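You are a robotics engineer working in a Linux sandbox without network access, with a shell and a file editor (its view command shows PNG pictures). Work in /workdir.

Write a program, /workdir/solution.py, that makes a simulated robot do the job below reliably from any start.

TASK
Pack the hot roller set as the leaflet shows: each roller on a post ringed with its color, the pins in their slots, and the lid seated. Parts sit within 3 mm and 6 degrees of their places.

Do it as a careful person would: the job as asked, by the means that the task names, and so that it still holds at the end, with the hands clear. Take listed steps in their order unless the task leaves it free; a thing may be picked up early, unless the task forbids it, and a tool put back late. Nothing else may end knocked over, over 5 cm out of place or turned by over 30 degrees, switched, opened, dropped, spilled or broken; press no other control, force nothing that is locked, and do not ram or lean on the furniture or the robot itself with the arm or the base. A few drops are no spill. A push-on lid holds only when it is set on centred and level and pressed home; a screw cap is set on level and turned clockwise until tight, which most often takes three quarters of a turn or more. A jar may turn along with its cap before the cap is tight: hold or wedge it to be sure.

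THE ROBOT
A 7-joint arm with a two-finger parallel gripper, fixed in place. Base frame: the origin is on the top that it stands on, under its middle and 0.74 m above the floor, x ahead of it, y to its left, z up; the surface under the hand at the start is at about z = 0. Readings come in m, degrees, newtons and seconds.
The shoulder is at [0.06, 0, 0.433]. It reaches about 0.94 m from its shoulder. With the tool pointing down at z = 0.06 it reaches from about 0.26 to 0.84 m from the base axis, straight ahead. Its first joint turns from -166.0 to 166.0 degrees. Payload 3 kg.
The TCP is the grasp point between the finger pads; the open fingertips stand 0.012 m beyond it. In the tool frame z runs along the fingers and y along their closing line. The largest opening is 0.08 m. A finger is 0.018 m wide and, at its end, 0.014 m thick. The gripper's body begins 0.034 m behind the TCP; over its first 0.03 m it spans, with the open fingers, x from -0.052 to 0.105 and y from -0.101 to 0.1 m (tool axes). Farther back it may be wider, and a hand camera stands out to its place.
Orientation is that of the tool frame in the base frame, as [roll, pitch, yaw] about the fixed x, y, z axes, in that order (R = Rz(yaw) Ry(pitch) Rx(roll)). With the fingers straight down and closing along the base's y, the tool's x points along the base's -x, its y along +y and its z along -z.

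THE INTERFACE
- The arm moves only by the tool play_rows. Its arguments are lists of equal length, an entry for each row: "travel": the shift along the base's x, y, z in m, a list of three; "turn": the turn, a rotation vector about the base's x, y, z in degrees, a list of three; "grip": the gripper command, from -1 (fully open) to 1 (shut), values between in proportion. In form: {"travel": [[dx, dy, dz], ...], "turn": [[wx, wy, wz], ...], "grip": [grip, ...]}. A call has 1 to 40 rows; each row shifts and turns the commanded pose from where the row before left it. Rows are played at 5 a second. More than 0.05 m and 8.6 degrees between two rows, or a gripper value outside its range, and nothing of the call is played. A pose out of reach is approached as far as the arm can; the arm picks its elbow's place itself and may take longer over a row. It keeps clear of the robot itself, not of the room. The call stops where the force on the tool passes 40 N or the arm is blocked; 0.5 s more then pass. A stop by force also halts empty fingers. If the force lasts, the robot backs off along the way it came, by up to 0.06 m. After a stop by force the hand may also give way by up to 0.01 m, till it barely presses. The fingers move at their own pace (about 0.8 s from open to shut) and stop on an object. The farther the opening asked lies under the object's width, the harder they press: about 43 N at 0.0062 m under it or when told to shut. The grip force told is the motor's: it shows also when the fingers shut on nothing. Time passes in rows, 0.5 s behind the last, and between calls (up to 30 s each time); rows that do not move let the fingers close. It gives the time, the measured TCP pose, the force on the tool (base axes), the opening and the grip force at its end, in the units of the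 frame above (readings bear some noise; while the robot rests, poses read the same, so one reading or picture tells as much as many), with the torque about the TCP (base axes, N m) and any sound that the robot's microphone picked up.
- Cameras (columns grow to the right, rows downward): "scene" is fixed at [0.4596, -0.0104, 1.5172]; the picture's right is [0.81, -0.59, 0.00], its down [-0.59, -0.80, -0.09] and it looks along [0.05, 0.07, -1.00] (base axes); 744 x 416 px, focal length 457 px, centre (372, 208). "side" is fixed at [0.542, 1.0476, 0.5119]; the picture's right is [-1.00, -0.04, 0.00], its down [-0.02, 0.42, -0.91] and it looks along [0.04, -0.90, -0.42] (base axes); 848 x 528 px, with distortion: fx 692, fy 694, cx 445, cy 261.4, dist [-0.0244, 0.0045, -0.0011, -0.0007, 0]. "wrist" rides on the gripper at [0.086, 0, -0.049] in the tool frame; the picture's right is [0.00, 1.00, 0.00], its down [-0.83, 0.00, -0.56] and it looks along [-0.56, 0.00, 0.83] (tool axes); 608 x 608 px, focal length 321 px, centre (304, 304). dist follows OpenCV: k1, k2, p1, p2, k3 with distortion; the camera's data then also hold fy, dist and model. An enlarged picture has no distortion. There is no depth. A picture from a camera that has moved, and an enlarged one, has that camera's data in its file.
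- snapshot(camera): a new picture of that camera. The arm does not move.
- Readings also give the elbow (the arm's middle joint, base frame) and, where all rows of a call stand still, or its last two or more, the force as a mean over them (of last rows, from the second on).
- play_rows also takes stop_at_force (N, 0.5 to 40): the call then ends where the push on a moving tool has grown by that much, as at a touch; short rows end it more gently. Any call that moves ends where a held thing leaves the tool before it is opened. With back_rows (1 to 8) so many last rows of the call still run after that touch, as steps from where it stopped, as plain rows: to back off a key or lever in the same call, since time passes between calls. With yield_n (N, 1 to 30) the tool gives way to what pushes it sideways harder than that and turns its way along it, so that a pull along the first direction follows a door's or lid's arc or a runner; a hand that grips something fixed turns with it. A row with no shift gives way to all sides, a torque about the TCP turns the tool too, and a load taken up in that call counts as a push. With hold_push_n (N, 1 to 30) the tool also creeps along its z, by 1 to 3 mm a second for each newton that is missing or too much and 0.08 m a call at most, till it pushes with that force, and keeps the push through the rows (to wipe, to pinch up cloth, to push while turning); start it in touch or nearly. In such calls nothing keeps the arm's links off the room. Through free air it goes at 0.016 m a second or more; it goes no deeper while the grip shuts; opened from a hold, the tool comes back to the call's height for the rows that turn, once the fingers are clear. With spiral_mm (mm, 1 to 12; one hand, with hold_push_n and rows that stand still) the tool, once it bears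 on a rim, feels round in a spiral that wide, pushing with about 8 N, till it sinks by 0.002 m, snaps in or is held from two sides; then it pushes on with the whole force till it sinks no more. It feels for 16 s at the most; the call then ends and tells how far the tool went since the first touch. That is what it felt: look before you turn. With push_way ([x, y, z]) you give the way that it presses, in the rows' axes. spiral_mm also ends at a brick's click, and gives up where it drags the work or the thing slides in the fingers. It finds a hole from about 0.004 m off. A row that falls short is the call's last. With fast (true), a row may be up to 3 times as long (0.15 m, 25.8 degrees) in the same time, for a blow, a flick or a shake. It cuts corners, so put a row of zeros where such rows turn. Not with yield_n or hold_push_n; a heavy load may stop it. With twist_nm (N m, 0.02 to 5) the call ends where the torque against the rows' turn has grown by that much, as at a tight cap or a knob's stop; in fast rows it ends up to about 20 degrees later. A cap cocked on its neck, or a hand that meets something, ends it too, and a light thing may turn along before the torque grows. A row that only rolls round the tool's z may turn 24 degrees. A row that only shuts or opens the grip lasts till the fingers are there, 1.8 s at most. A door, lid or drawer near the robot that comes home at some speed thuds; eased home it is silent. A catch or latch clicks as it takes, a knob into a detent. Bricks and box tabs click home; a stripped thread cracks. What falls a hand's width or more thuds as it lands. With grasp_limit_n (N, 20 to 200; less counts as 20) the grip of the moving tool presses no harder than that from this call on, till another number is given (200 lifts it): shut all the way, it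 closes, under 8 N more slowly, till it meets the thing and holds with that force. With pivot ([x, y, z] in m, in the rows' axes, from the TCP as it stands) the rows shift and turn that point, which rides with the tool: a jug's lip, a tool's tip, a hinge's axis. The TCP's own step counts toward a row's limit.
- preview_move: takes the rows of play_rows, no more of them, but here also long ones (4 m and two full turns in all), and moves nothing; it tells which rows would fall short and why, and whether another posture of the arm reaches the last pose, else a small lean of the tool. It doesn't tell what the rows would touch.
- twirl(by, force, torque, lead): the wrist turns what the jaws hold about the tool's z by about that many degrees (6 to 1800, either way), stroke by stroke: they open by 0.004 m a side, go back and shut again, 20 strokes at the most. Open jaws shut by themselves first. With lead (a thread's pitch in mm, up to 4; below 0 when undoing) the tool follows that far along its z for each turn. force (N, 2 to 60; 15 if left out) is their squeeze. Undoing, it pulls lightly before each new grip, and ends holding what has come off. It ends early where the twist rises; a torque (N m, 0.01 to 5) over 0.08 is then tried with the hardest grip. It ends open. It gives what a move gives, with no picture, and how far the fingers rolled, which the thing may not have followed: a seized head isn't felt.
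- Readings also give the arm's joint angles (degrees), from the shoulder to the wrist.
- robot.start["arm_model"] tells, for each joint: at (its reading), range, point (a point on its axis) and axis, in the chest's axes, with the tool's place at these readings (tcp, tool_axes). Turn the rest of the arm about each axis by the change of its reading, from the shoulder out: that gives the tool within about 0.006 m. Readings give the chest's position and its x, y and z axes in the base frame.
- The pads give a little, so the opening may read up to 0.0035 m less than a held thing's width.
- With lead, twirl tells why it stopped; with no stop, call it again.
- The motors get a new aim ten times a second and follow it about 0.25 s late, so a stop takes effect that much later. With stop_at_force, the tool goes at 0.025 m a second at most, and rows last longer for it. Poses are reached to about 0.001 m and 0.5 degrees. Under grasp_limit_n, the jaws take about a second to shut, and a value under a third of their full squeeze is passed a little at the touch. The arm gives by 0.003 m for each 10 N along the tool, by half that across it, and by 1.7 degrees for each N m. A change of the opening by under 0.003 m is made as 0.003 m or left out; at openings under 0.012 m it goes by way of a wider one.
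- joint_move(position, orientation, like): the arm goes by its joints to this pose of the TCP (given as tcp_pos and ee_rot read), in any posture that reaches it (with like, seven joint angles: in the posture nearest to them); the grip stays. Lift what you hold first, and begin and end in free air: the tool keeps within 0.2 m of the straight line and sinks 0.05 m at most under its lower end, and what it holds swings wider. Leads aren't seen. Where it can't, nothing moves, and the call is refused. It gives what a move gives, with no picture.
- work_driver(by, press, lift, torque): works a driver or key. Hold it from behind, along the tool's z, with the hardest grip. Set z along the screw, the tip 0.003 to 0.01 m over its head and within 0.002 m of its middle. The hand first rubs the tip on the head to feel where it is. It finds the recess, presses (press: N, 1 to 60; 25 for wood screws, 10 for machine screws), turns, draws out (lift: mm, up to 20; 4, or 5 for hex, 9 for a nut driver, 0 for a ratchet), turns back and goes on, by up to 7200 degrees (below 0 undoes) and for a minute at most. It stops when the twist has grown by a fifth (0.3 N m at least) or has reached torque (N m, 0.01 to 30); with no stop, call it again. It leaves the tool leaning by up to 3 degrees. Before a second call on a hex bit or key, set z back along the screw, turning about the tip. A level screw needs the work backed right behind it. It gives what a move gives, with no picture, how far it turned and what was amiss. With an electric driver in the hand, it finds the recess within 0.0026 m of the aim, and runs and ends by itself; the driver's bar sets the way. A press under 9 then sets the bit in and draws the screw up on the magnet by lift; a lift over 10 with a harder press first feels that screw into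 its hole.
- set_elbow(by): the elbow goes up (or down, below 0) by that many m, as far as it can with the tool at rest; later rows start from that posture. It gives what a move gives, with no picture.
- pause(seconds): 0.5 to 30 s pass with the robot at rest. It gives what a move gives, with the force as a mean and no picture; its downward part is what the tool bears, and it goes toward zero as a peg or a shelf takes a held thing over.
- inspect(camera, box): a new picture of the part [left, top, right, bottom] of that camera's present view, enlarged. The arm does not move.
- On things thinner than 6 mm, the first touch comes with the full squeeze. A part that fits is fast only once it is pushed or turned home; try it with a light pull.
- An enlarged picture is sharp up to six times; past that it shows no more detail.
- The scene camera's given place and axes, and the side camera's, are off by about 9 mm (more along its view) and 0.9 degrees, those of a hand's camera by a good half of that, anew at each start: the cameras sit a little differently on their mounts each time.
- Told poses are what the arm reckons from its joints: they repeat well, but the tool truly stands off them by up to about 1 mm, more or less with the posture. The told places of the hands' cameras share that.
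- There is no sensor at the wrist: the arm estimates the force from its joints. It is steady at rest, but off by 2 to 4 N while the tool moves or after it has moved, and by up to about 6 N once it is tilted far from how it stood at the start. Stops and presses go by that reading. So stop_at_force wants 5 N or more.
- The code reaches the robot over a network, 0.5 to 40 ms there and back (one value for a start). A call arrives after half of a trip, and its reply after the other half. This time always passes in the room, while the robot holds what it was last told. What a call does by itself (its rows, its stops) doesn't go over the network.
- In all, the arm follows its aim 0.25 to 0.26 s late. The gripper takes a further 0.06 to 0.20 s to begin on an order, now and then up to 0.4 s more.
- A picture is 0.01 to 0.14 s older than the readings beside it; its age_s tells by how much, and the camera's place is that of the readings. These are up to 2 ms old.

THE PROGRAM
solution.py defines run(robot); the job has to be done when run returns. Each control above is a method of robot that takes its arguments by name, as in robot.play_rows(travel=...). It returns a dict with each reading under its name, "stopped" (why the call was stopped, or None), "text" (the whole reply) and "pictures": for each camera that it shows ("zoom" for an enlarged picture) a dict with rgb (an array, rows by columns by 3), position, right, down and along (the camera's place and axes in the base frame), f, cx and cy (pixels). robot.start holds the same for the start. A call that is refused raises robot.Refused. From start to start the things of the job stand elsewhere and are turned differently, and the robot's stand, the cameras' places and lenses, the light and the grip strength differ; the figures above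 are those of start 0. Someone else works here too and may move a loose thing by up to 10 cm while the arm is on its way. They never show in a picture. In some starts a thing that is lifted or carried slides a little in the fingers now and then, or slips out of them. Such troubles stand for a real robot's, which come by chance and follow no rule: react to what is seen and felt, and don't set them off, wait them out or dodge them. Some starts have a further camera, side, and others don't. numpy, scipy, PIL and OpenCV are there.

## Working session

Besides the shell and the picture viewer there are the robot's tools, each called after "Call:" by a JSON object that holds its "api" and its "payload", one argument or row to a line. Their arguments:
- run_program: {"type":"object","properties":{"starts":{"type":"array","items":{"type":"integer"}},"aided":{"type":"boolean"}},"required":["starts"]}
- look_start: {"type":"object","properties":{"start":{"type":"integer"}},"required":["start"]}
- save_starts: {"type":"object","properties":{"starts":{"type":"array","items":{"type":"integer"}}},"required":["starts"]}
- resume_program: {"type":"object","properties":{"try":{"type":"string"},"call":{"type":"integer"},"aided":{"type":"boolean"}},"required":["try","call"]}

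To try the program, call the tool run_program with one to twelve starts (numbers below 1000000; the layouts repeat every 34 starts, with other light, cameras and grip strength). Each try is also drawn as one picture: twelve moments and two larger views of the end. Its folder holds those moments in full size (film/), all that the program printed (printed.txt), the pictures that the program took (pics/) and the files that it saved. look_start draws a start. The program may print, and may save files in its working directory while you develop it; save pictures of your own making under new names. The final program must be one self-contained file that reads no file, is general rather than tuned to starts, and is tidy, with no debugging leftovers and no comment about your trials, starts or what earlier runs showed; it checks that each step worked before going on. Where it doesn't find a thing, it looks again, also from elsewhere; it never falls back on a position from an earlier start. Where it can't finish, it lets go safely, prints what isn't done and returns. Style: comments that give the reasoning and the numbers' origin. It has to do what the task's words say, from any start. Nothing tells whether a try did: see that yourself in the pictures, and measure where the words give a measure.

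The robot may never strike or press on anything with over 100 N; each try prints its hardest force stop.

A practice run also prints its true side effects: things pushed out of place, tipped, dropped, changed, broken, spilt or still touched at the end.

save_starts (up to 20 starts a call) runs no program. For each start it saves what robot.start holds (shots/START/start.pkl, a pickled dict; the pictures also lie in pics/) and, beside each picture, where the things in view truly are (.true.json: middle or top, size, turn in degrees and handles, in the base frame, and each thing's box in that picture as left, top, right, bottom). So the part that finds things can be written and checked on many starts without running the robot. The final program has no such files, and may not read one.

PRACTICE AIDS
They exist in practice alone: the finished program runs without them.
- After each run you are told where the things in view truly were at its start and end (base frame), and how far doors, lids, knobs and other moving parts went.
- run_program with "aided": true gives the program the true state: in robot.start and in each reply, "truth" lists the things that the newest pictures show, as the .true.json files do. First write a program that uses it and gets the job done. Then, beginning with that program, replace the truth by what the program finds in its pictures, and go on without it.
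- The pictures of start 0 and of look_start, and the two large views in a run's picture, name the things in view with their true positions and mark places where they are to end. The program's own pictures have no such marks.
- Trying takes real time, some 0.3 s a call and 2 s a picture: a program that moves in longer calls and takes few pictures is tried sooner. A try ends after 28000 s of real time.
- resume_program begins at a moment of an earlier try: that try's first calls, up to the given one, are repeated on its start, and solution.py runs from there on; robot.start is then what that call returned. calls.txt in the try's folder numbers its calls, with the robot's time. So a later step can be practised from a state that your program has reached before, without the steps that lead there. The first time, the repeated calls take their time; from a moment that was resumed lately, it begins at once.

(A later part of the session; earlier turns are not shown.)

```bash
cd /workdir && ls && wc -l src/*.py src_v1/*.py && cat src/a_geometry.py
```

```text
ba.py
ba2.py
ba3.py
build.sh
dbg.py
exp1.py
geo.py
ld.py
leaf.pkl
lib0.py
mont.py
pics
plantest.py
pt.sh
rep.py
runs
shots
solution.py
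src
src_v1
start0
summ.py
t1.py
t2.py
t3.py
t4.py
t5.py
t6.py
t7.py
   202 src/a_geometry.py
   461 src/b_vision.py
   196 src/c_world.py
   264 src/d_motion.py
   432 src/e_job.py
   179 src_v1/a_geometry.py
   404 src_v1/b_vision.py
   119 src_v1/c_world.py
   264 src_v1/d_motion.py
   432 src_v1/e_job.py
  2953 total
"""Packs the hot roller set in the leaflet's order: jumbo, large and small rollers, pins, lid.

Everything is found with the wrist camera. A sweep over the table gives the layout; the heater,
whose shape is known, then serves to calibrate the camera's mount. Each part is looked at again
just before it is gripped, and its seat just before it is lowered. It goes down under a force
limit and is checked in a last picture. A part that gets away is sought, measured from several
sides and taken up as it lies. Lengths are in m, angles in degrees, poses are 4 x 4 matrices.
"""
import contextlib
import copy
import itertools
from dataclasses import dataclass

import cv2
import numpy as np
from scipy.ndimage import gaussian_filter, gaussian_filter1d
from scipy.optimize import least_squares
from scipy.spatial.distance import cdist
from scipy.spatial.transform import Rotation

# ---------------------------------------------------------------------------------------------
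# The kit, as measured in close pictures from several sides. A thing's origin is the middle of
# its foot, with z up and x along its longer side.

ROLLER_RADIUS = {'jumbo': 0.020, 'large': 0.0165, 'small': 0.013}
ROLLER_HEIGHT = 0.062
DOT_RADIUS = 0.0035                          # the white dot on a roller's closed end

PIN_HEIGHT = 0.062
PIN_HEAD = ((-0.0115, 0.0115), (-0.003, 0.003), (0.046, 0.062))     # x, y and z spans
PIN_LEGS = (-0.01, 0.01)                     # x of its two wires
PIN_LEAN = 0.0045                            # a slot's play lets the head lean so far either way
PIN_IN_RACK = 0.004                          # height of a pin's tips while it stands in the rack
RACK = ((-0.02, 0.02), (-0.077, 0.077), (0.0, 0.03))

LID = ((-0.146, 0.146), (-0.0728, 0.0728), (0.0, 0.0805))
LID_HANDLE = ((-0.0343, 0.0343), (-0.0075, 0.0075), (0.082, 0.1003))

HEATER_BASE = ((-0.155, 0.155), (-0.08, 0.08), (0.0, 0.039))        # the lid rests on this
DECK = ((-0.141, 0.141), (-0.068, 0.068), (0.039, 0.046))         # and fits round this
PIN_BLOCK = ((0.0954, 0.1316), (-0.0582, 0.0582), (0.046, 0.072))
POST_TOP = 0.092
POST_TIP_RADIUS = {'jumbo': 0.0066, 'large': 0.0046, 'small': 0.0026}
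# Where the parts' origins belong, in the heater's frame and in the leaflet's order.
SEATS = ([('jumbo', (-0.1098 + 0.0551 * i, 0.0321, 0.046)) for i in range(4)]
         + [('large', (-0.1138 + 0.047 * i, -0.035, 0.046)) for i in range(3)]
         + [('small', (0.0244 + 0.041 * i, -0.035, 0.046)) for i in range(2)]
         + [('pin', (0.1135, 0.024 * i, 0.049)) for i in range(-2, 3)]
         + [('lid', (0.0, 0.0, 0.039))])
KINDS = list(dict.fromkeys(kind for kind, _ in SEATS))

# An A3 sheet that leans back by 30 degrees; its x points from its foot to its back.
LEAFLET_WIDTH, LEAFLET_HEIGHT, LEAFLET_LEAN = 0.42, 0.265, np.tan(np.radians(30))

# Hue span and least saturation of each paint, once the robot's white fingers are made neutral.
PAINT = {'jumbo': (262, 295, 0.25), 'lid': (295, 322, 0.25), 'large': (322, 360, 0.25),
         'small': (165, 195, 0.45), 'pin': (42, 62, 0.65)}
# Sums of red, green and blue that fall off at the edge of a paint, whatever lies behind it.
CONTRAST = {'jumbo': (0.4, -1, 0.6), 'lid': (0.6, -1, 0.4), 'large': (1, -0.9, -0.1),
            'small': (-1, 0.55, 0.45), 'pin': (0.5, 0.5, -1), 'paper': (1, 0, -0.7),
            'bright': (0.33, 0.33, 0.33), 'dark': (-0.33, -0.33, -0.33)}

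# ---------------------------------------------------------------------------------------------
# The robot, from its data sheet, its arm model and pictures of it. The hand's frame is the
# tool's, turned so that z points up the fingers and x the way the camera looks.

TOOL_TO_HAND = np.diag([-1.0, 1.0, -1.0])
SHOULDER = np.array([0.06, 0.0, 0.433])
WRIST_HEIGHT, WRIST_OFFSET = 0.207, 0.088    # from the TCP to joint 6: up the hand, then across
UPPER_ARM, FOREARM = 0.3266, 0.3928
MAX_GAP = 0.08
PLATE = ((-0.20, 0.16), (-0.14, 0.23), (0.07, 0.10))                # the arm is bolted to this
FINGER = (((-0.009, 0.009), (0.0, 0.014), (-0.012, 0.006)),         # y counts from the pad
          ((-0.010, 0.010), (0.0, 0.017), (0.006, 0.010)),
          ((-0.010, 0.010), (0.0, 0.0215), (0.010, 0.016)),
          ((-0.011, 0.011), (0.0, 0.027), (0.016, 0.034)))
HAND_BODY = (((-0.024, 0.024), (-0.102, 0.102), (0.034, 0.05)),
             ((-0.032, 0.032), (-0.102, 0.102), (0.05, 0.107)),
             ((0.0, 0.052), (-0.016, 0.016), (0.04, 0.085)),        # connector
             ((-0.114, -0.075), (-0.015, 0.015), (0.046, 0.085)),   # camera
             ((-0.10, 0.0), (-0.012, 0.012), (0.065, 0.10)),        # its bracket
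             ((-0.05, 0.05), (-0.09, 0.09), (0.107, 0.15)),
             ((-0.05, 0.05), (-0.05, 0.05), (0.15, 0.28)))


# ---------------------------------------------------------------------------------------------
# Geometry

def pose(position=(0, 0, 0), yaw=0.0, tilt=0.0, roll=0.0):
    frame = np.eye(4)
    frame[:3, :3] = Rotation.from_euler('ZYX', [yaw, tilt, roll], degrees=True).as_matrix()
    frame[:3, 3] = position
    return frame


def nudge(change):
    """The pose for a shift and a rotation vector (radians), six numbers in all."""
    frame = np.eye(4)
    frame[:3, :3] = cv2.Rodrigues(np.array(change[3:], float))[0]
    frame[:3, 3] = change[:3]
    return frame


def apply(frame, points):
    return np.asarray(points, float) @ frame[:3, :3].T + frame[:3, 3]


def local(frame, points):
    return (np.asarray(points, float) - frame[:3, 3]) @ frame[:3, :3]


def raised(frame, height):
    return pose((0, 0, height)) @ frame


def angles(frame):
    """Yaw, tilt and roll, as pose() takes them."""
    return Rotation.from_matrix(frame[:3, :3]).as_euler('ZYX', degrees=True)


def apart(a, b):
    """Distance between two poses, seen from above."""
    return np.linalg.norm(a[:2, 3] - b[:2, 3])


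def turned(a, b):
    """The angle between two poses' attitudes."""
    return np.degrees(Rotation.from_matrix(a[:3, :3].T @ b[:3, :3]).magnitude())


def polar(point):
    """Distance from the arm's base axis, and bearing."""
    x, y = point[0] - SHOULDER[0], point[1] - SHOULDER[1]
    return np.hypot(x, y), np.degrees(np.arctan2(y, x))


def cartesian(radius, bearing, z):
    turn = np.radians(bearing)
    return np.array([SHOULDER[0] + radius * np.cos(turn), SHOULDER[1] + radius * np.sin(turn), z])


def lattice(xs, ys, zs):
    return np.stack(np.meshgrid(xs, ys, zs, indexing='ij'), -1).reshape(-1, 3).astype(float)


def corners(box):
    return lattice(*box)


def box_surface(box, step):
    points = lattice(*[np.linspace(lo, hi, int((hi - lo) / step) + 2) for lo, hi in box])
    low, high = np.array(box).T
    return points[((points == low) | (points == high)).any(1)]


def circle(radius, z, count=24):
    turn = np.linspace(0, 2 * np.pi, count, endpoint=False)
    return np.c_[radius * np.cos(turn), radius * np.sin(turn), np.full(count, z)]


def box_distance(boxes, points):
    """Distance of each point from the nearest box; below zero inside it."""
    boxes = np.asarray(boxes).reshape(-1, 3, 2)
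    out = np.abs(points[:, None] - boxes.mean(2)) - np.ptp(boxes, axis=2) / 2
    return (np.linalg.norm(np.maximum(out, 0), axis=2) + np.minimum(out.max(2), 0)).min(1)


def finger_boxes(gap):
    return [(x, sorted(side * (gap / 2 + np.array(y))), z)
            for x, y, z in FINGER for side in (-1, 1)]


def leaflet_points(across, heights):
    points = lattice([0], across, heights)
    points[:, 0] = points[:, 2] * LEAFLET_LEAN
    return points


def body(kind):
    """Points whose convex hull is the painted body of a part (box edges are rounded by 2 mm)."""
    if kind in ROLLER_RADIUS:
        return np.vstack([circle(ROLLER_RADIUS[kind], z) for z in (0, ROLLER_HEIGHT)])
    box = np.array(PIN_HEAD if kind == 'pin' else LID_HANDLE)
    ball = lattice([-1, 0, 1], [-1, 0, 1], [-1, 0, 1])
    ball = 0.002 * ball / np.maximum(np.linalg.norm(ball, axis=1), 1)[:, None]
    return (corners(box + (0.002, -0.002))[:, None] + ball).reshape(-1, 3)


def standing(kind):
    """A part's pose as it stands at the origin: on the table or, for a pin, in the rack."""
    return pose((0, 0, PIN_IN_RACK if kind == 'pin' else 0))


def lying(kind):
    """The pose of a roller or pin that lies on the table at the origin, its top toward +x."""
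    return pose((-ROLLER_HEIGHT / 2, 0, ROLLER_RADIUS.get(kind, PIN_HEAD[1][1])), 0, 90) @ pose(yaw=90)


def middle(kind, frame):
    return apply(frame, body(kind).mean(0))
```

```bash
cd /workdir && cat src/b_vision.py
```

```text
# ---------------------------------------------------------------------------------------------
# Pictures

class Camera:
    """What is learnt about the wrist camera during the run."""

    def __init__(self):
        self.white = np.ones(3, np.float32)
        self.mount = np.zeros(6)             # how it sits off its told pose, as nudge() takes it

    def balance(self, views):
        """Takes the white upper parts of the fingers as neutral; burnt-out pixels don't count."""
        samples = []
        for view in views:
            spots = lattice([-0.005], np.array([-1, 1]) * (view.gap / 2 + 0.018),
                            np.linspace(0.012, 0.022, 20))
            samples.append(view.sample(view.raw, apply(view.hand, spots)))
        samples = np.vstack(samples)
        white = np.median(samples[samples.max(1) <= max(250, samples.max(1).min())], axis=0)
        self.white = (white / white.mean()).astype(np.float32)


class View:
    """One wrist picture, with the poses of the camera and of the hand."""

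    def __init__(self, camera, picture, hand, gap, load=None):
        self.camera, self.hand, self.gap, self.load = camera, hand, gap, load
        self.raw = np.ascontiguousarray(np.asarray(picture['rgb'])[..., :3])
        self.focal = picture['f']
        self.centre = np.array([picture['cx'], picture['cy']]) - 0.5   # counted from pixel middles
        left, _, right = np.linalg.svd(np.array([picture[k] for k in ('right', 'down', 'along')]).T)
        self.told = pose(picture['position'])
        self.told[:3, :3] = left @ right
        self.develop()

    def develop(self):
        """Works out all that depends on the camera's calibration."""
        # The hand, and what it holds (load: points in the hand's frame), hide part of the picture.
        solids = [corners(box) for box in finger_boxes(self.gap) + [HAND_BODY[0]]]
        solids += [] if self.load is None else [self.load]
        hidden = sum(self.hull_mask(apply(self.hand, solid)) for solid in solids)
        self.clear = np.float32(cv2.dilate(hidden, np.ones((13, 13), np.uint8)) == 0)
        self.rgb = self.raw.astype(np.float32) / self.camera.white
        # Ratios of the channels don't change with the light's strength; the 4 calms dark pixels.
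        red, green, blue = np.log(cv2.GaussianBlur(self.rgb, (0, 0), 0.8) + 4).transpose(2, 0, 1)
        self.chroma = np.dstack([red - (green + blue) / 2, (green - blue) * 0.866])
        self.hue = np.degrees(np.arctan2(self.chroma[..., 1], self.chroma[..., 0])) % 360
        self.saturation = np.linalg.norm(self.chroma, axis=2)
        self.grey = self.rgb.mean(2)

    def paint(self, kind):
        low, high, least = PAINT[kind]
        return np.float32((self.hue >= low) & (self.hue < high) & (self.saturation > least))

    def frame(self, mount=None):
        return self.told @ nudge(self.camera.mount if mount is None else mount)

    def project(self, points, mount=None):
        seen = local(self.frame(mount), points)
        return seen[..., :2] / np.maximum(seen[..., 2:], 0.005) * self.focal + self.centre

    def on_plane(self, pixels, z):
        """Where the rays of these pixels meet the height z (far off if they don't)."""
        frame = self.frame()
        flat = (np.asarray(pixels, float) - self.centre) / self.focal
        rays = flat @ frame[:3, :2].T + frame[:3, 2]
        return frame[:3, 3] + rays * (z - frame[2, 3]) / np.minimum(rays[..., 2:], -0.01)

    @staticmethod
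    def read(image, pixels):
        """The image between its pixels; zero outside it."""
        pixels = np.clip(pixels, -9, 9999).astype(np.float32)
        if pixels.ndim == 2:
            return cv2.remap(image, pixels[None], None, cv2.INTER_LINEAR)[0]
        return cv2.remap(image, pixels, None, cv2.INTER_LINEAR)

    def sample(self, image, points):
        return self.read(image, self.project(points))

    def shows(self, points):
        return self.sample(self.clear, points) > 0.99

    def hull_mask(self, points):
        mask = np.zeros(self.raw.shape[:2], np.uint8)
        pixels = np.clip(self.project(points), -9999, 9999).round().astype(np.int32)
        return cv2.fillConvexPoly(mask, cv2.convexHull(pixels), 1)


class Grid:
    """A raster on a horizontal rectangle, to lay pictures flat at a chosen height."""

    def __init__(self, low, high, step):
        self.low, self.step = np.array(low[:2], float), step
        self.x, self.y = np.meshgrid(np.arange(low[0], high[0], step),
                                     np.arange(low[1], high[1], step), indexing='ij')

    def points(self, z):
        return np.dstack([self.x, self.y, np.full_like(self.x, z)])

    def mosaic(self, views, images, z):
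        """The mean of the images over the views that show each cell; zero where none does."""
        total = weight = 0
        for view, image in zip(views, images):
            pixels = view.project(self.points(z))
            total = total + view.read(image * view.clear, pixels)
            weight = weight + view.read(view.clear, pixels)
        return total / np.maximum(weight, 0.5)


TABLE_AREA = ((-0.35, -1.0), (1.05, 1.0))    # all that the arm can reach, and a little more


def best_match(views, grid, template, allowed=lambda yaw: True):
    """Tries a template at every cell and yaw; gives the best pose and its score.

    The template is a list of (images, points, weight): the images, one for each view, should be
    high at the points, which share one height.
    """
    margin = int(max(np.hypot(p[:, 0], p[:, 1]).max() for _, p, _ in template) / grid.step) + 2
    layers = [np.pad(grid.mosaic(views, images, points[0, 2]) * weight / len(points), margin)
              for images, points, weight in template]
    rows, columns = grid.x.shape
    best = (None, -np.inf)
    for yaw in range(0, 360, 3):
        score = np.zeros((rows, columns), np.float32)
        for layer, (_, points, _) in zip(layers, template):
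            offsets = np.round(apply(pose(yaw=yaw), points)[:, :2] / grid.step).astype(int)
            for i, j in offsets + margin:
                score += layer[i:i + rows, j:j + columns]
        score = np.where(allowed(yaw), score, -np.inf)
        cell = np.unravel_index(score.argmax(), score.shape)
        if score[cell] > best[1]:
            best = (pose((grid.x[cell], grid.y[cell], 0), yaw), score[cell])
    return best


# ---------------------------------------------------------------------------------------------
# Fitting a shape to its edges. An edge is (points, outward directions, directions along it, name
# in CONTRAST), in the thing's own frame.

def rectangle_edges(centre, half, contrast, step):
    edges = []
    for axis, side in itertools.product((0, 1), (-1, 1)):
        count = int(2 * half[1 - axis] / step) + 1
        outward = side * np.eye(3)[axis]
        along = (np.arange(count) + 0.5) / count * 1.7 - 0.85         # corners are rounded
        points = centre + outward * half[axis] + np.outer(along * half[1 - axis], np.eye(3)[1 - axis])
        edges.append((points, np.tile(outward, (count, 1)), np.eye(3)[1 - axis], contrast))
    return edges


def circle_edge(centre, radius, contrast, count):
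    outward = circle(1, 0, count)
    return centre + radius * outward, outward, np.cross((0, 0, 1), outward), contrast


def outline_edge(view, frame, kind):
    """The outline of a part's painted body, as this view has it."""
    points = body(kind)
    pixels = view.project(apply(frame, points))
    order = cv2.convexHull(pixels.astype(np.float32), returnPoints=False)[:, 0]
    order = np.append(order, order[0])
    run = np.append(0, np.cumsum(np.linalg.norm(np.diff(pixels[order], axis=0), axis=1) + 1e-9))
    stations = np.linspace(0, run[-1], 48, endpoint=False)
    outline = np.stack([np.interp(stations, run, points[order, k]) for k in range(3)], 1)
    along = np.diff(points[order], axis=0)[np.searchsorted(run, stations, 'right') - 1]
    return outline, outline - points.mean(0), along, kind


def part_shape(kind):
    def shape(view, frame):
        edges = [outline_edge(view, frame, kind)]
        if kind == 'lid':                    # the clear lid shows a tinted line round its top
            edges += rectangle_edges((0, 0, LID[2][1]), (LID[0][1], LID[1][1]), 'lid', 0.008)
        return edges
    return shape


def heater_shape(filled):
    """The heater's edges, without those that posts or packed parts cover."""
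    def shape(view, frame):
        eye = local(frame, view.frame()[:3, 3])
        block = np.array(PIN_BLOCK)
        edges = rectangle_edges(np.append(block[:2].mean(1), block[2, 1]),
                                np.ptp(block[:2], axis=1) / 2, 'bright', 0.008)
        for points, outward, along, contrast in rectangle_edges(
                (0, 0, DECK[2][1]), (DECK[0][1], DECK[1][1]), 'dark', 0.006):
            # A side that faces us is dark down to its foot; the top is rounded by 2 mm.
            facing = (eye - points[0]) @ outward[0] > 0
            points[:, 2] = (DECK[2][0] if facing else DECK[2][1]) - 0.002
            edges.append((points, outward, along, contrast))
        columns = [(0.1135, y, 0.024, PIN_BLOCK[2][1]) for y in np.linspace(-0.045, 0.045, 5)]
        for seat, (kind, (x, y, z)) in enumerate(SEATS[:-1]):
            if seat in filled:
                columns.append((x, y, ROLLER_RADIUS.get(kind, 0.012) + 0.002, z + ROLLER_HEIGHT))
                if kind in ROLLER_RADIUS:
                    edges.append(circle_edge((x, y, z + ROLLER_HEIGHT), DOT_RADIUS, 'bright', 10))
            elif kind in ROLLER_RADIUS:
                columns.append((x, y, POST_TIP_RADIUS[kind] + 0.005, POST_TOP))
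                edges.append(circle_edge((x, y, z), ROLLER_RADIUS[kind], kind, 24))
                edges.append(circle_edge((x, y, POST_TOP), POST_TIP_RADIUS[kind], 'bright', 8))
        shown = []
        for points, outward, along, contrast in edges:
            keep = ~behind_columns(points, eye, np.array(columns))
            along = np.broadcast_to(along, points.shape)
            shown.append((points[keep], outward[keep], along[keep], contrast))
        return shown
    return shape


def behind_columns(points, eye, columns):
    """Which points an upright cylinder (x, y, radius, top) hides from the eye."""
    sight = (eye - points)[:, None]
    offset = columns[:, :2] - points[:, None, :2]
    rise = columns[:, 3] - points[:, 2:]
    share = (sight[..., :2] * offset).sum(2) / ((sight[..., :2] ** 2).sum(2) + 1e-9)
    share = np.clip(share, 0, np.maximum(rise / sight[..., 2], 0))
    miss = np.linalg.norm(sight[..., :2] * share[..., None] - offset, axis=2)
    return ((miss < columns[:, 2]) & (rise > 0.002)).any(1)


def find_edges(view, frame, edges, reach):
    """Looks across each edge point, up to reach pixels, for the steepest fall of its contrast.

    Gives the points that were found, their pixels and normals, and how many were in view.
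    """
    points, outward, along = (np.vstack([np.broadcast_to(e[k], e[0].shape) for e in edges])
                              for k in range(3))
    weights = np.vstack([np.tile(CONTRAST[e[3]], (len(e[0]), 1)) for e in edges])
    pixels = view.project(apply(frame, points))
    tangent = view.project(apply(frame, points + 1e-3 * along)) - pixels
    tangent /= np.linalg.norm(tangent, axis=1, keepdims=True) + 1e-12
    normal = tangent[:, ::-1] * (1, -1)
    away = view.project(apply(frame, points + 1e-3 * outward)) - pixels
    normal *= np.sign((away * normal).sum(1, keepdims=True))
    steps = np.arange(-reach - 1, reach + 1.1, 0.5)
    lines = pixels[:, None] + steps[:, None] * normal[:, None]
    colours = sum(view.read(view.rgb, lines + k * tangent[:, None]) for k in (-1, 0, 1)) / 3
    fall = -2 * gaussian_filter1d((colours * weights[:, None]).sum(2), 1.6, order=1, mode='nearest')
    peak = np.clip(fall.argmax(1), 1, len(steps) - 2)
    before, at, after = (fall[np.arange(len(peak)), peak + k] for k in (-1, 0, 1))
    offset = steps[peak] + 0.25 * (after - before) / np.maximum(2 * at - before - after, 1e-6)
    in_view = view.read(view.clear, lines).min(1) > 0.99
    # Grain makes slopes of up to about one grey level a pixel.
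    found = in_view & (at > 1.2) & (fall.argmax(1) == peak)
    return points[found], (pixels + offset[:, None] * normal)[found], normal[found], in_view.sum()


def fit(views, shape, frame, freedom, reaches=(10, 6, 3, 2), calibrate=False):
    """Moves a shape from a first guess onto its edges; gives its pose and the share that agrees.

    freedom holds how far off the guess may be (m, degrees) along and about the base's axes. With
    calibrate, the camera's mount is fitted too; the data sheet has it off by 5 mm and 0.5 degrees.
    """
    camera = views[0].camera
    spread = np.array(list(freedom) + [0.005 * calibrate] * 3 + [0.5 * calibrate] * 3, float)
    spread[[3, 4, 5, 9, 10, 11]] *= np.pi / 180
    free = np.flatnonzero(spread)
    first_mount = camera.mount
    pivot = pose(frame[:3, 3])
    carried = np.linalg.inv(pivot) @ frame

    def unpack(values):
        change = np.zeros(12)
        change[free] = values * spread[free]
        return pivot @ nudge(change[:6]) @ carried, first_mount + change[6:]

    def misses(values):
        moved, mount = unpack(values)
        return np.concatenate([((view.project(apply(moved, points), mount) - pixels) * normal).sum(1)
                               for view, (points, pixels, normal, _) in zip(views, found)])

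    values = np.zeros(len(free))
    for reach in reaches:
        moved, camera.mount = unpack(values)
        found = [find_edges(view, moved, shape(view, moved), reach) for view in views]
        # Cauchy's loss lets go of points that caught some other edge.
        values = least_squares(lambda v: np.append(misses(v), 0.3 * v), values, loss='cauchy',
                               f_scale=max(0.4, reach / 5), max_nfev=15).x
    moved, camera.mount = unpack(values)
    return moved, (np.abs(misses(values)) < 1.2).sum() / max(sum(f[3] for f in found), 20)


ON_TABLE = (0.01, 0.01, 0, 0, 0, 5)          # freedom of a thing that stands on the table
ANYHOW = (0.005, 0.005, 0.005, 5, 5, 5)


# ---------------------------------------------------------------------------------------------
# Finding the things

def table_likeness(views, heater):
    """For each view, 1 where a pixel has the table's colour, which prevails round the heater."""
    round_about = apply(heater, np.vstack([circle(radius, 0, 60) for radius in (0.19, 0.22)]))
    round_about = np.vstack([round_about, apply(heater, lattice(np.linspace(-0.15, 0.15, 30),
                                                                [-0.11, 0.11], [0]))])
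    colour = np.median(np.vstack([view.sample(view.chroma, round_about[view.shows(round_about)])
                                  for view in views if view.shows(round_about).any()]), axis=0)
    return [np.float32(np.linalg.norm(view.chroma - colour, axis=2) < 0.07) for view in views]


def find_heater(views, filled):
    """A dark deck in a white rim, with the right paint at each post; None if nothing is like it."""
    def paler(view):
        return np.clip(np.log((view.grey + 4) / (cv2.blur(view.grey, (61, 61)) + 4)), -0.5, 0.5)

    pale = [paler(view) for view in views]
    template = [(pale, lattice(np.linspace(-0.13, 0.08, 8), [-0.06, 0, 0.06], [DECK[2][1]]), -1),
                (pale, lattice(np.linspace(-0.14, 0.14, 8), [-0.076, 0.076], [DECK[2][0]]), 1),
                (pale, lattice([0.1135], np.linspace(-0.036, 0.036, 4), [PIN_BLOCK[2][1]]), 0.5)]
    for kind, radius in ROLLER_RADIUS.items():
        paint = [view.paint(kind) for view in views]
        seats = [(index, at) for index, (k, at) in enumerate(SEATS) if k == kind]
        template += [(paint, circle(0.75 * radius, ROLLER_HEIGHT * (index in filled), 4) + at,
                      0.6 / len(seats)) for index, at in seats]
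    guess, score = best_match(views, Grid(*TABLE_AREA, 0.006), template)
    if score < 1.0:                          # a full match scores about 2
        return None
    return fit(views, heater_shape(filled), guess, ON_TABLE)[0]


def find_leaflet(views, heater):
    """A sheet full of print that rises from the table and faces the robot."""
    table = table_likeness(views, heater)
    paper, ink = [], []
    for view, is_table in zip(views, table):
        paper.append((1 - is_table) * np.float32(view.saturation < 0.3))
        dent = np.log((cv2.medianBlur(view.grey.astype(np.uint8), 9) + 4.0)
                      / (cv2.GaussianBlur(view.grey, (0, 0), 0.7) + 4))
        ink.append(np.minimum(4 * cv2.blur(np.float32(dent > 0.1), (15, 15)), 1) * paper[-1])
    half = LEAFLET_WIDTH / 2
    across = np.linspace(-half + 0.012, half - 0.012, 12)
    template = [(paper, leaflet_points(across, [0.01]), 1),
                (table, lattice([-0.012], across, [0]), 1)]
    for z in (0.02, 0.05):
        template += [(paper, leaflet_points(across[[0, -1]], [z]), 0.25),
                     (table, leaflet_points([-half - 0.012, half + 0.012], [z]), 0.25)]
    for z in (0.05, 0.12, 0.19):
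        template.append((ink, leaflet_points(across, [z]), 0.7))
    grid = Grid(*TABLE_AREA, 0.008)
    radius, bearing = polar((grid.x, grid.y))
    in_range = (radius > INNER) & (radius < 1.0)
    guess, score = best_match(views, grid, template,
                              lambda yaw: in_range & (np.cos(np.radians(yaw - bearing)) > 0.3))
    edges = [(lattice([0], np.linspace(-0.2, 0.2, 30), [0]), (-1, 0, 0), (0, 1, 0), 'paper')]
    edges += [(leaflet_points([side * half], np.linspace(0.01, 0.12, 10)), (0, side, 0),
               (LEAFLET_LEAN, 0, 1), 'paper') for side in (-1, 1)]
    frame, _ = fit(views, lambda view, frame: edges, guess, ON_TABLE)
    return frame if score > 2.8 else None    # a full match scores about 4


def find_dots(view, kind, z):
    """The middles of upright rollers' tops at the height z: a pale dot in a disc of their paint."""
    paint = view.paint(kind)
    spots = view.on_plane(np.argwhere(paint[::3, ::3])[:, ::-1] * 3, z)
    spots = spots[polar(spots.T)[0] < 1.0]
    if not len(spots):
        return []
    grid = Grid(spots.min(0) - 0.02, spots.max(0) + 0.02, 0.0012)
    pixels = view.project(grid.points(z))
    distance = np.hypot(*np.mgrid[-15:16, -15:16]) * grid.step

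    def mean(image, inner, outer):
        kernel = np.float32((distance >= inner) & (distance < outer))
        return cv2.filter2D(view.read(image, pixels), -1, kernel / kernel.sum())

    rim = (DOT_RADIUS + 0.003, ROLLER_RADIUS[kind] - 0.003)
    # Light and shade leave the saturation alone; the dot takes it down, even when it is blurred.
    fade = 1 - mean(view.saturation, 0, DOT_RADIUS) / np.maximum(mean(view.saturation, *rim), 0.1)
    fade[(mean(paint, *rim) < 0.85) | (mean(view.grey, 0, DOT_RADIUS) < mean(view.grey, *rim))] = 0
    dots = []
    while fade.max() > 0.35:                 # a dot fades it by half or more, a rim by a seventh
        peak = np.unravel_index(fade.argmax(), fade.shape)
        away = np.hypot(grid.x - grid.x[peak], grid.y - grid.y[peak])
        weight = np.maximum(fade - 0.5 * fade[peak], 0)[away < 0.007]
        dots.append(np.average(grid.points(z)[away < 0.007], axis=0, weights=weight))
        fade[away < 2 * ROLLER_RADIUS[kind] - 0.004] = 0
    return dots


def blobs(paint):
    """Patches of a paint, each as (mask, middle pixel); a glint doesn't break a patch."""
    paint = cv2.morphologyEx(np.uint8(paint), cv2.MORPH_CLOSE, np.ones((5, 5), np.uint8))
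    patches = []
    for contour in cv2.findContours(paint, cv2.RETR_EXTERNAL, cv2.CHAIN_APPROX_SIMPLE)[0]:
        if cv2.contourArea(contour) >= 12:
            mask = cv2.fillConvexPoly(np.zeros_like(paint), cv2.convexHull(contour), 1) > 0
            patches.append((mask, np.argwhere(mask).mean(0)[::-1]))
    return patches


def match_blob(view, mask, point, kind):
    """The pose of a standing pin or lid whose painted body, round point, makes this patch."""
    def overlap(frame):
        hull = view.hull_mask(apply(frame, body(kind))) > 0
        return np.count_nonzero(hull & mask) / max(np.count_nonzero(hull | mask), 1)

    guess = max((pose((point[0], point[1], 0), yaw) @ standing(kind) for yaw in range(0, 180, 12)),
                key=overlap)
    if overlap(guess) < 0.5:
        return None
    frame, share = fit([view], part_shape(kind), guess, ON_TABLE, reaches=(12, 8, 5, 3, 2)
                       if kind == 'lid' else (5, 3, 2))
    return frame if overlap(frame) > 0.6 and share > 0.5 else None


def painted_share(view, kind, frame):
    """How much of a part's outline its paint fills, as far as the hand leaves it in view."""
    inside = view.hull_mask(apply(frame, body(kind))) * view.clear
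    return (view.paint(kind) * inside).sum() / max(inside.sum(), 1)


def locate(views, evidence, kind, near):
    """The pose, in any attitude, at which a part fills its paint in all views; or None.

    evidence holds an image for each view: 1 on the paint, -1 off it, 0 where it may be hidden.
    """
    evidence = [cv2.GaussianBlur(image, (0, 0), 1.5) for image in evidence]

    def support(points):
        return sum(view.sample(image, points) for view, image in zip(views, evidence)) / len(views)

    # The rays of the paint meet at the part's middle, which may lie on top of the packed rollers.
    around = np.arange(-0.08, 0.08, 0.004)
    cells = lattice(near[0] + around, near[1] + around, around + 0.082).reshape(-1, len(around), 3)
    solidity = gaussian_filter(support(cells).reshape([len(around)] * 3), 1 if kind == 'pin' else 2)
    centre = body(kind).mean(0)
    inside = np.vstack([(body(kind) - centre) * share for share in (0.9, 0.5)])
    # From there a swarm of poses closes in on the best one. A lid can only be tipped a little.
    chance, count = np.random.default_rng(0), 600
    places = np.tile(cells.reshape(-1, 3)[solidity.argmax()], (count, 1))
    turns = Rotation.from_rotvec(chance.normal(0, (0.1, 0.2, 2) if kind == 'lid' else 2, (count, 3)))
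    for spread in np.geomspace(1, 0.05, 16):
        scores = support(inside @ turns.as_matrix().transpose(0, 2, 1) + places[:, None]).mean(1)
        best = np.tile(np.argsort(-scores)[:count // 15], 15)
        step = chance.normal(0, spread, (count, 6)) * (np.arange(count) >= count // 15)[:, None]
        turns = turns[best] * Rotation.from_rotvec(step[:, 3:] * (0.05 if kind == 'lid' else 0.25))
        places = places[best] + 0.006 * step[:, :3]
    frame = nudge(np.append(places[0], turns[0].as_rotvec())) @ pose(-centre)
    if kind != 'lid':
        frame = max((frame, frame @ pose(2 * centre, roll=180)),
                    key=lambda way: sum(right_way_up(view, kind, way) for view in views))
    frame, share = fit(views, part_shape(kind), frame, ANYHOW, reaches=(8, 5, 3, 2))
    return frame if scores.max() > 0.3 and share > 0.35 else None


def right_way_up(view, kind, frame):
    """Tells a part's ends apart: high if a roller's dot or a pin's legs show where frame has them."""
    if kind == 'pin':
        legs = lattice(PIN_LEGS, [0], np.linspace(0.012, 0.04, 8))
        on, left, right = (view.sample(view.grey, apply(frame, legs + (x, 0, 0)))
                           for x in (0, -0.004, 0.004))
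        stripe = np.maximum(np.minimum(on - left, on - right), np.minimum(left - on, right - on))
        return (np.maximum(stripe, 0) * view.shows(apply(frame, legs))).mean()
    dot, rim = (apply(frame, circle(radius, ROLLER_HEIGHT, 12))
                for radius in (DOT_RADIUS / 2, ROLLER_RADIUS[kind] - 0.003))
    sight = view.frame()[:3, 3] - dot[0]
    facing = max(sight @ frame[:3, 2] / np.linalg.norm(sight) - 0.2, 0) * view.shows(dot).all()
    pale, paint = (view.sample(view.grey, points).mean() + 4 for points in (dot, rim))
    return facing * np.log(pale / paint)     # the open end's bore is darker than the paint
```

```bash
cd /workdir && cat src/c_world.py
```

```text
# ---------------------------------------------------------------------------------------------
# What is known about the table

@dataclass(eq=False)
class Part:
    kind: str
    frame: np.ndarray
    distance: float = 0.0                    # from the camera, when it was measured
    seen_in: View = None
    askew: bool = False                      # fallen over, or resting on something else


def solid(kind):
    """Points all over a part, for keeping clear of it."""
    if kind == 'lid':
        return np.vstack([box_surface(LID, 0.012), box_surface(LID_HANDLE, 0.006)])
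    if kind == 'pin':                        # a finger slides past the head's rounded edges
        head = np.array(PIN_HEAD) + [(0, 0), (0.001, -0.001), (0, 0)]
        return np.vstack([box_surface(head, 0.006), lattice(PIN_LEGS, [0], [0, 0.015, 0.03])])
    return np.vstack([circle(ROLLER_RADIUS[kind] * share, ROLLER_HEIGHT * level)
                      for share, level in ((1, 1), (0.5, 1), (1, 0.75), (1, 0.5), (1, 0.25), (1, 0))])


def packed(kind):
    """Points all over the room that a part may take up in its seat."""
    leans = (-PIN_LEAN, PIN_LEAN) if kind == 'pin' else (0,)
    return np.vstack([solid(kind) + (0, lean, 0) for lean in leans])


def post(kind):
    return np.vstack([circle(POST_TIP_RADIUS[kind] + 0.003, z, 8)
                      for z in np.linspace(0, POST_TOP - DECK[2][1], 4)])


HEATER_SOLID = np.vstack([box_surface(box, 0.012) for box in (HEATER_BASE, DECK, PIN_BLOCK)]
                         + [post(kind) + at for kind, at in SEATS if kind in ROLLER_RADIUS])
LEAFLET_SOLID = leaflet_points(np.linspace(-0.5, 0.5, 36) * LEAFLET_WIDTH,
                               np.linspace(0, LEAFLET_HEIGHT, 24))
# The plate and the arm's foot, a column of about 0.09 m radius.
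ROBOT_SOLID = np.vstack([box_surface(PLATE, 0.012)] + [circle(0.09, z, 40) + (SHOULDER[0], 0, 0)
                                                       for z in np.arange(0.1, 0.5, 0.015)])


def is_home(kind, frame, seat):
    """Within the task's 3 mm and 6 degrees. A lid caught on the deck's edge is 1.4 degrees off."""
    off = local(seat, apply(frame, (0, 0, 0.031))) - (0, 0, 0.031)
    lean = np.degrees(np.arccos(min(frame[2, 2], 1)))
    yaw = 0 if kind in ROLLER_RADIUS else (angles(frame)[0] - angles(seat)[0] + 90) % 180 - 90
    return (np.linalg.norm(off) < 0.003 and abs(off[2]) < 0.002 and abs(yaw) < 6
            and lean < (0.9 if kind == 'lid' else 6))


class World:
    def __init__(self):
        self.heater = self.leaflet = self.rack = None
        self.loose = []                      # parts that are still to be packed
        self.filled = set()                  # indices into SEATS

    def seat(self, index):
        return self.heater @ pose(SEATS[index][1])

    def open_seats(self, kind):
        return [i for i, (k, _) in enumerate(SEATS) if k == kind and i not in self.filled]

    def parts(self, kind):
        return [part for part in self.loose if part.kind == kind]

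    def missing(self, kind):
        return len(self.open_seats(kind)) - len(self.parts(kind))

    def obstacles(self, but=()):
        things = [(self.heater, HEATER_SOLID), (self.leaflet, LEAFLET_SOLID),
                  (self.rack, box_surface(RACK, 0.01))]
        things += [(self.seat(index), packed(SEATS[index][0])) for index in self.filled]
        things += [(part.frame, solid(part.kind)) for part in self.loose if part not in but]
        return np.vstack([ROBOT_SOLID] + [apply(frame, points) for frame, points in things
                                          if frame is not None])

    def with_rack_moved(self, shift):
        moved = copy.copy(self)
        moved.rack = pose(shift) @ self.rack
        moved.loose = [Part('pin', pose(shift) @ part.frame) if part.kind == 'pin' else part
                       for part in self.loose]
        return moved

    def behind_leaflet(self, view, points):
        """Which points the leaflet hides; paint seen there belongs to its drawings."""
        eye, spots = local(self.leaflet, view.frame()[:3, 3]), local(self.leaflet, points)
        before, behind = (p[..., :1] - p[..., 2:] * LEAFLET_LEAN for p in (eye, spots))
        crossing = eye + (spots - eye) * before / (before - behind + 1e-9)
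        return (((before * behind)[..., 0] < 0) & (np.abs(crossing[..., 1]) < LEAFLET_WIDTH / 2)
                & (crossing[..., 2] < LEAFLET_HEIGHT))

    def could_stand_at(self, view, kind, point):
        """Whether paint seen at this point may be that of a part standing on the table."""
        others = [apply(self.seat(i), packed(kind)) for i in self.filled if SEATS[i][0] == kind]
        others += [apply(part.frame, body(kind)) for part in self.parts(kind) if part.askew]
        return (polar(point)[0] < 0.95 and view.shows(point[None])[0]
                and not self.behind_leaflet(view, point)
                and (np.abs(local(self.heater, point)[:2]) > np.array(HEATER_BASE)[:2, 1]).any()
                and not any(view.sample(view.hull_mask(other), point[None])[0] for other in others))

    def standing_parts(self, view, kind):
        """The poses of the standing parts of one kind that a picture shows."""
        if kind in ROLLER_RADIUS:
            frames = [pose((dot[0], dot[1], 0)) for dot in find_dots(view, kind, ROLLER_HEIGHT)
                      if self.could_stand_at(view, kind, dot)]
            # A roller on its side shows a dot as well, but no body below that.
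            return [frame for frame in frames if painted_share(view, kind, frame) > 0.6]
        height = middle(kind, standing(kind))[2]
        patches = [(mask, view.on_plane(pixel, height)) for mask, pixel in blobs(view.paint(kind))]
        frames = [match_blob(view, mask, point, kind) for mask, point in patches
                  if self.could_stand_at(view, kind, point)]
        frames = [frame for frame in frames if frame is not None]
        if kind == 'lid':
            return frames
        # A pin that lies flat can look like one that stands, but only the rack holds pins up.
        known = [part.frame for part in self.parts(kind) if not part.askew]
        return [frame for frame in frames if any(apart(frame, other) < 0.015 for other in known)
                or sum(apart(frame, other) < 0.07 for other in frames) > 1]

    def update(self, view):
        """Notes the parts that a picture shows, and forgets those whose place it shows empty."""
        for kind in filter(self.open_seats, KINDS):
            for frame in self.standing_parts(view, kind):
                self.note(Part(kind, frame, np.linalg.norm(view.frame()[:3, 3] - frame[:3, 3]), view))
        self.loose = [part for part in self.loose if part.askew
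                      or not view.shows(apply(part.frame, body(part.kind))).all()
                      or painted_share(view, part.kind, part.frame) > 0.1]
        spots = np.array([pin.frame[:2, 3] for pin in self.parts('pin') if not pin.askew])
        if len(spots) == 5 and cdist(spots, spots).max() < 0.14:    # the rack is under its pins
            row = np.linalg.svd(spots - spots.mean(0))[2][0]
            self.rack = pose(np.append(spots.mean(0), 0), np.degrees(np.arctan2(-row[0], row[1])))

    def note(self, new):
        # Two things can't stand nearer together than this; for pins it is half the rack's pitch.
        same = {'pin': 0.015, 'lid': 0.14}.get(new.kind, 0.025)
        for old in self.parts(new.kind):
            distance = np.linalg.norm(middle(old.kind, old.frame) - middle(new.kind, new.frame))
            if distance < same:
                self.loose.remove(old)
                if new.distance > max(0.3, old.distance) and distance < 0.015 and not old.askew:
                    new.frame, new.distance = old.frame, old.distance   # the closer look was better
        self.loose.append(new)

    def evidence(self, view, kind):
        """1 on paint that nothing known accounts for, -1 off the paint, 0 where neither is sure."""
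        things = [(part.kind, apply(part.frame, body(part.kind))) for part in self.loose]
        for index, (other, _) in enumerate(SEATS[:-1]):
            if index in self.filled:
                things.append((other, apply(self.seat(index), packed(other))))
            elif other in ROLLER_RADIUS:     # the shiny post mirrors its ring
                things += [(other, apply(self.seat(index), points))
                           for points in (post(other), circle(ROLLER_RADIUS[other], 0))]
        paint = cv2.morphologyEx(view.paint(kind), cv2.MORPH_OPEN, np.ones((3, 3), np.uint8))
        image = (2 * paint - 1) * view.clear
        for other, points in things:
            if local(view.frame(), points)[:, 2].min() > 0.02:
                hull = cv2.dilate(view.hull_mask(points), np.ones((7, 7), np.uint8)) > 0
                image[hull & ((image < 0) | (other in (kind, 'lid')))] = 0
        ground = view.on_plane(np.dstack(np.indices(image.shape)[::-1]), 0)
        image[self.behind_leaflet(view, ground) & (image > 0)] = 0
        return image

    def hints(self, view, kind):
        """Places where a picture shows enough unexplained paint for a part, the likeliest first."""
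        hints = []
        for mask, pixel in blobs(self.evidence(view, kind) > 0):
            point = view.on_plane(pixel, 0.04)
            scale = local(view.frame(), point)[2] / view.focal
            # Edge-on, a pin's head shows 100 mm2, and the other parts at least 500 mm2.
            size = mask.sum() * scale ** 2 / (100e-6 if kind == 'pin' else 500e-6)
            if polar(point)[0] < 0.95 and 0.4 < size < 15:
                hints.append((size, point))
        return [point for _, point in sorted(hints, key=lambda hint: -hint[0])]

    def adopt(self, kind, frame):
        """Takes in a part that was measured in any attitude: it may be home, standing or askew."""
        for index in self.open_seats(kind):
            if is_home(kind, frame, self.seat(index)):
                self.filled.add(index)
                return
        # On the bare table its height and lean are known better than they can be measured.
        centre, axis = middle(kind, frame), frame[:3, 2]
        stances = [(standing(kind), angles(frame)[0])]
        stances += [(lying(kind), np.degrees(np.arctan2(axis[1], axis[0])))] * (kind != 'lid')
        for stance, yaw in stances:
            rest = pose(yaw=yaw) @ stance
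            rest[:2, 3] += (centre - middle(kind, rest))[:2]
            leeway = {'lid': 1.5, 'pin': 15}.get(kind, 6)
            if (abs(middle(kind, rest)[2] - centre[2]) < 0.003
                    and rest[:3, 2] @ axis > np.cos(np.radians(leeway))):
                return self.note(Part(kind, rest, askew=stance[2, 2] < 0.5))
        self.note(Part(kind, frame, askew=True))
```

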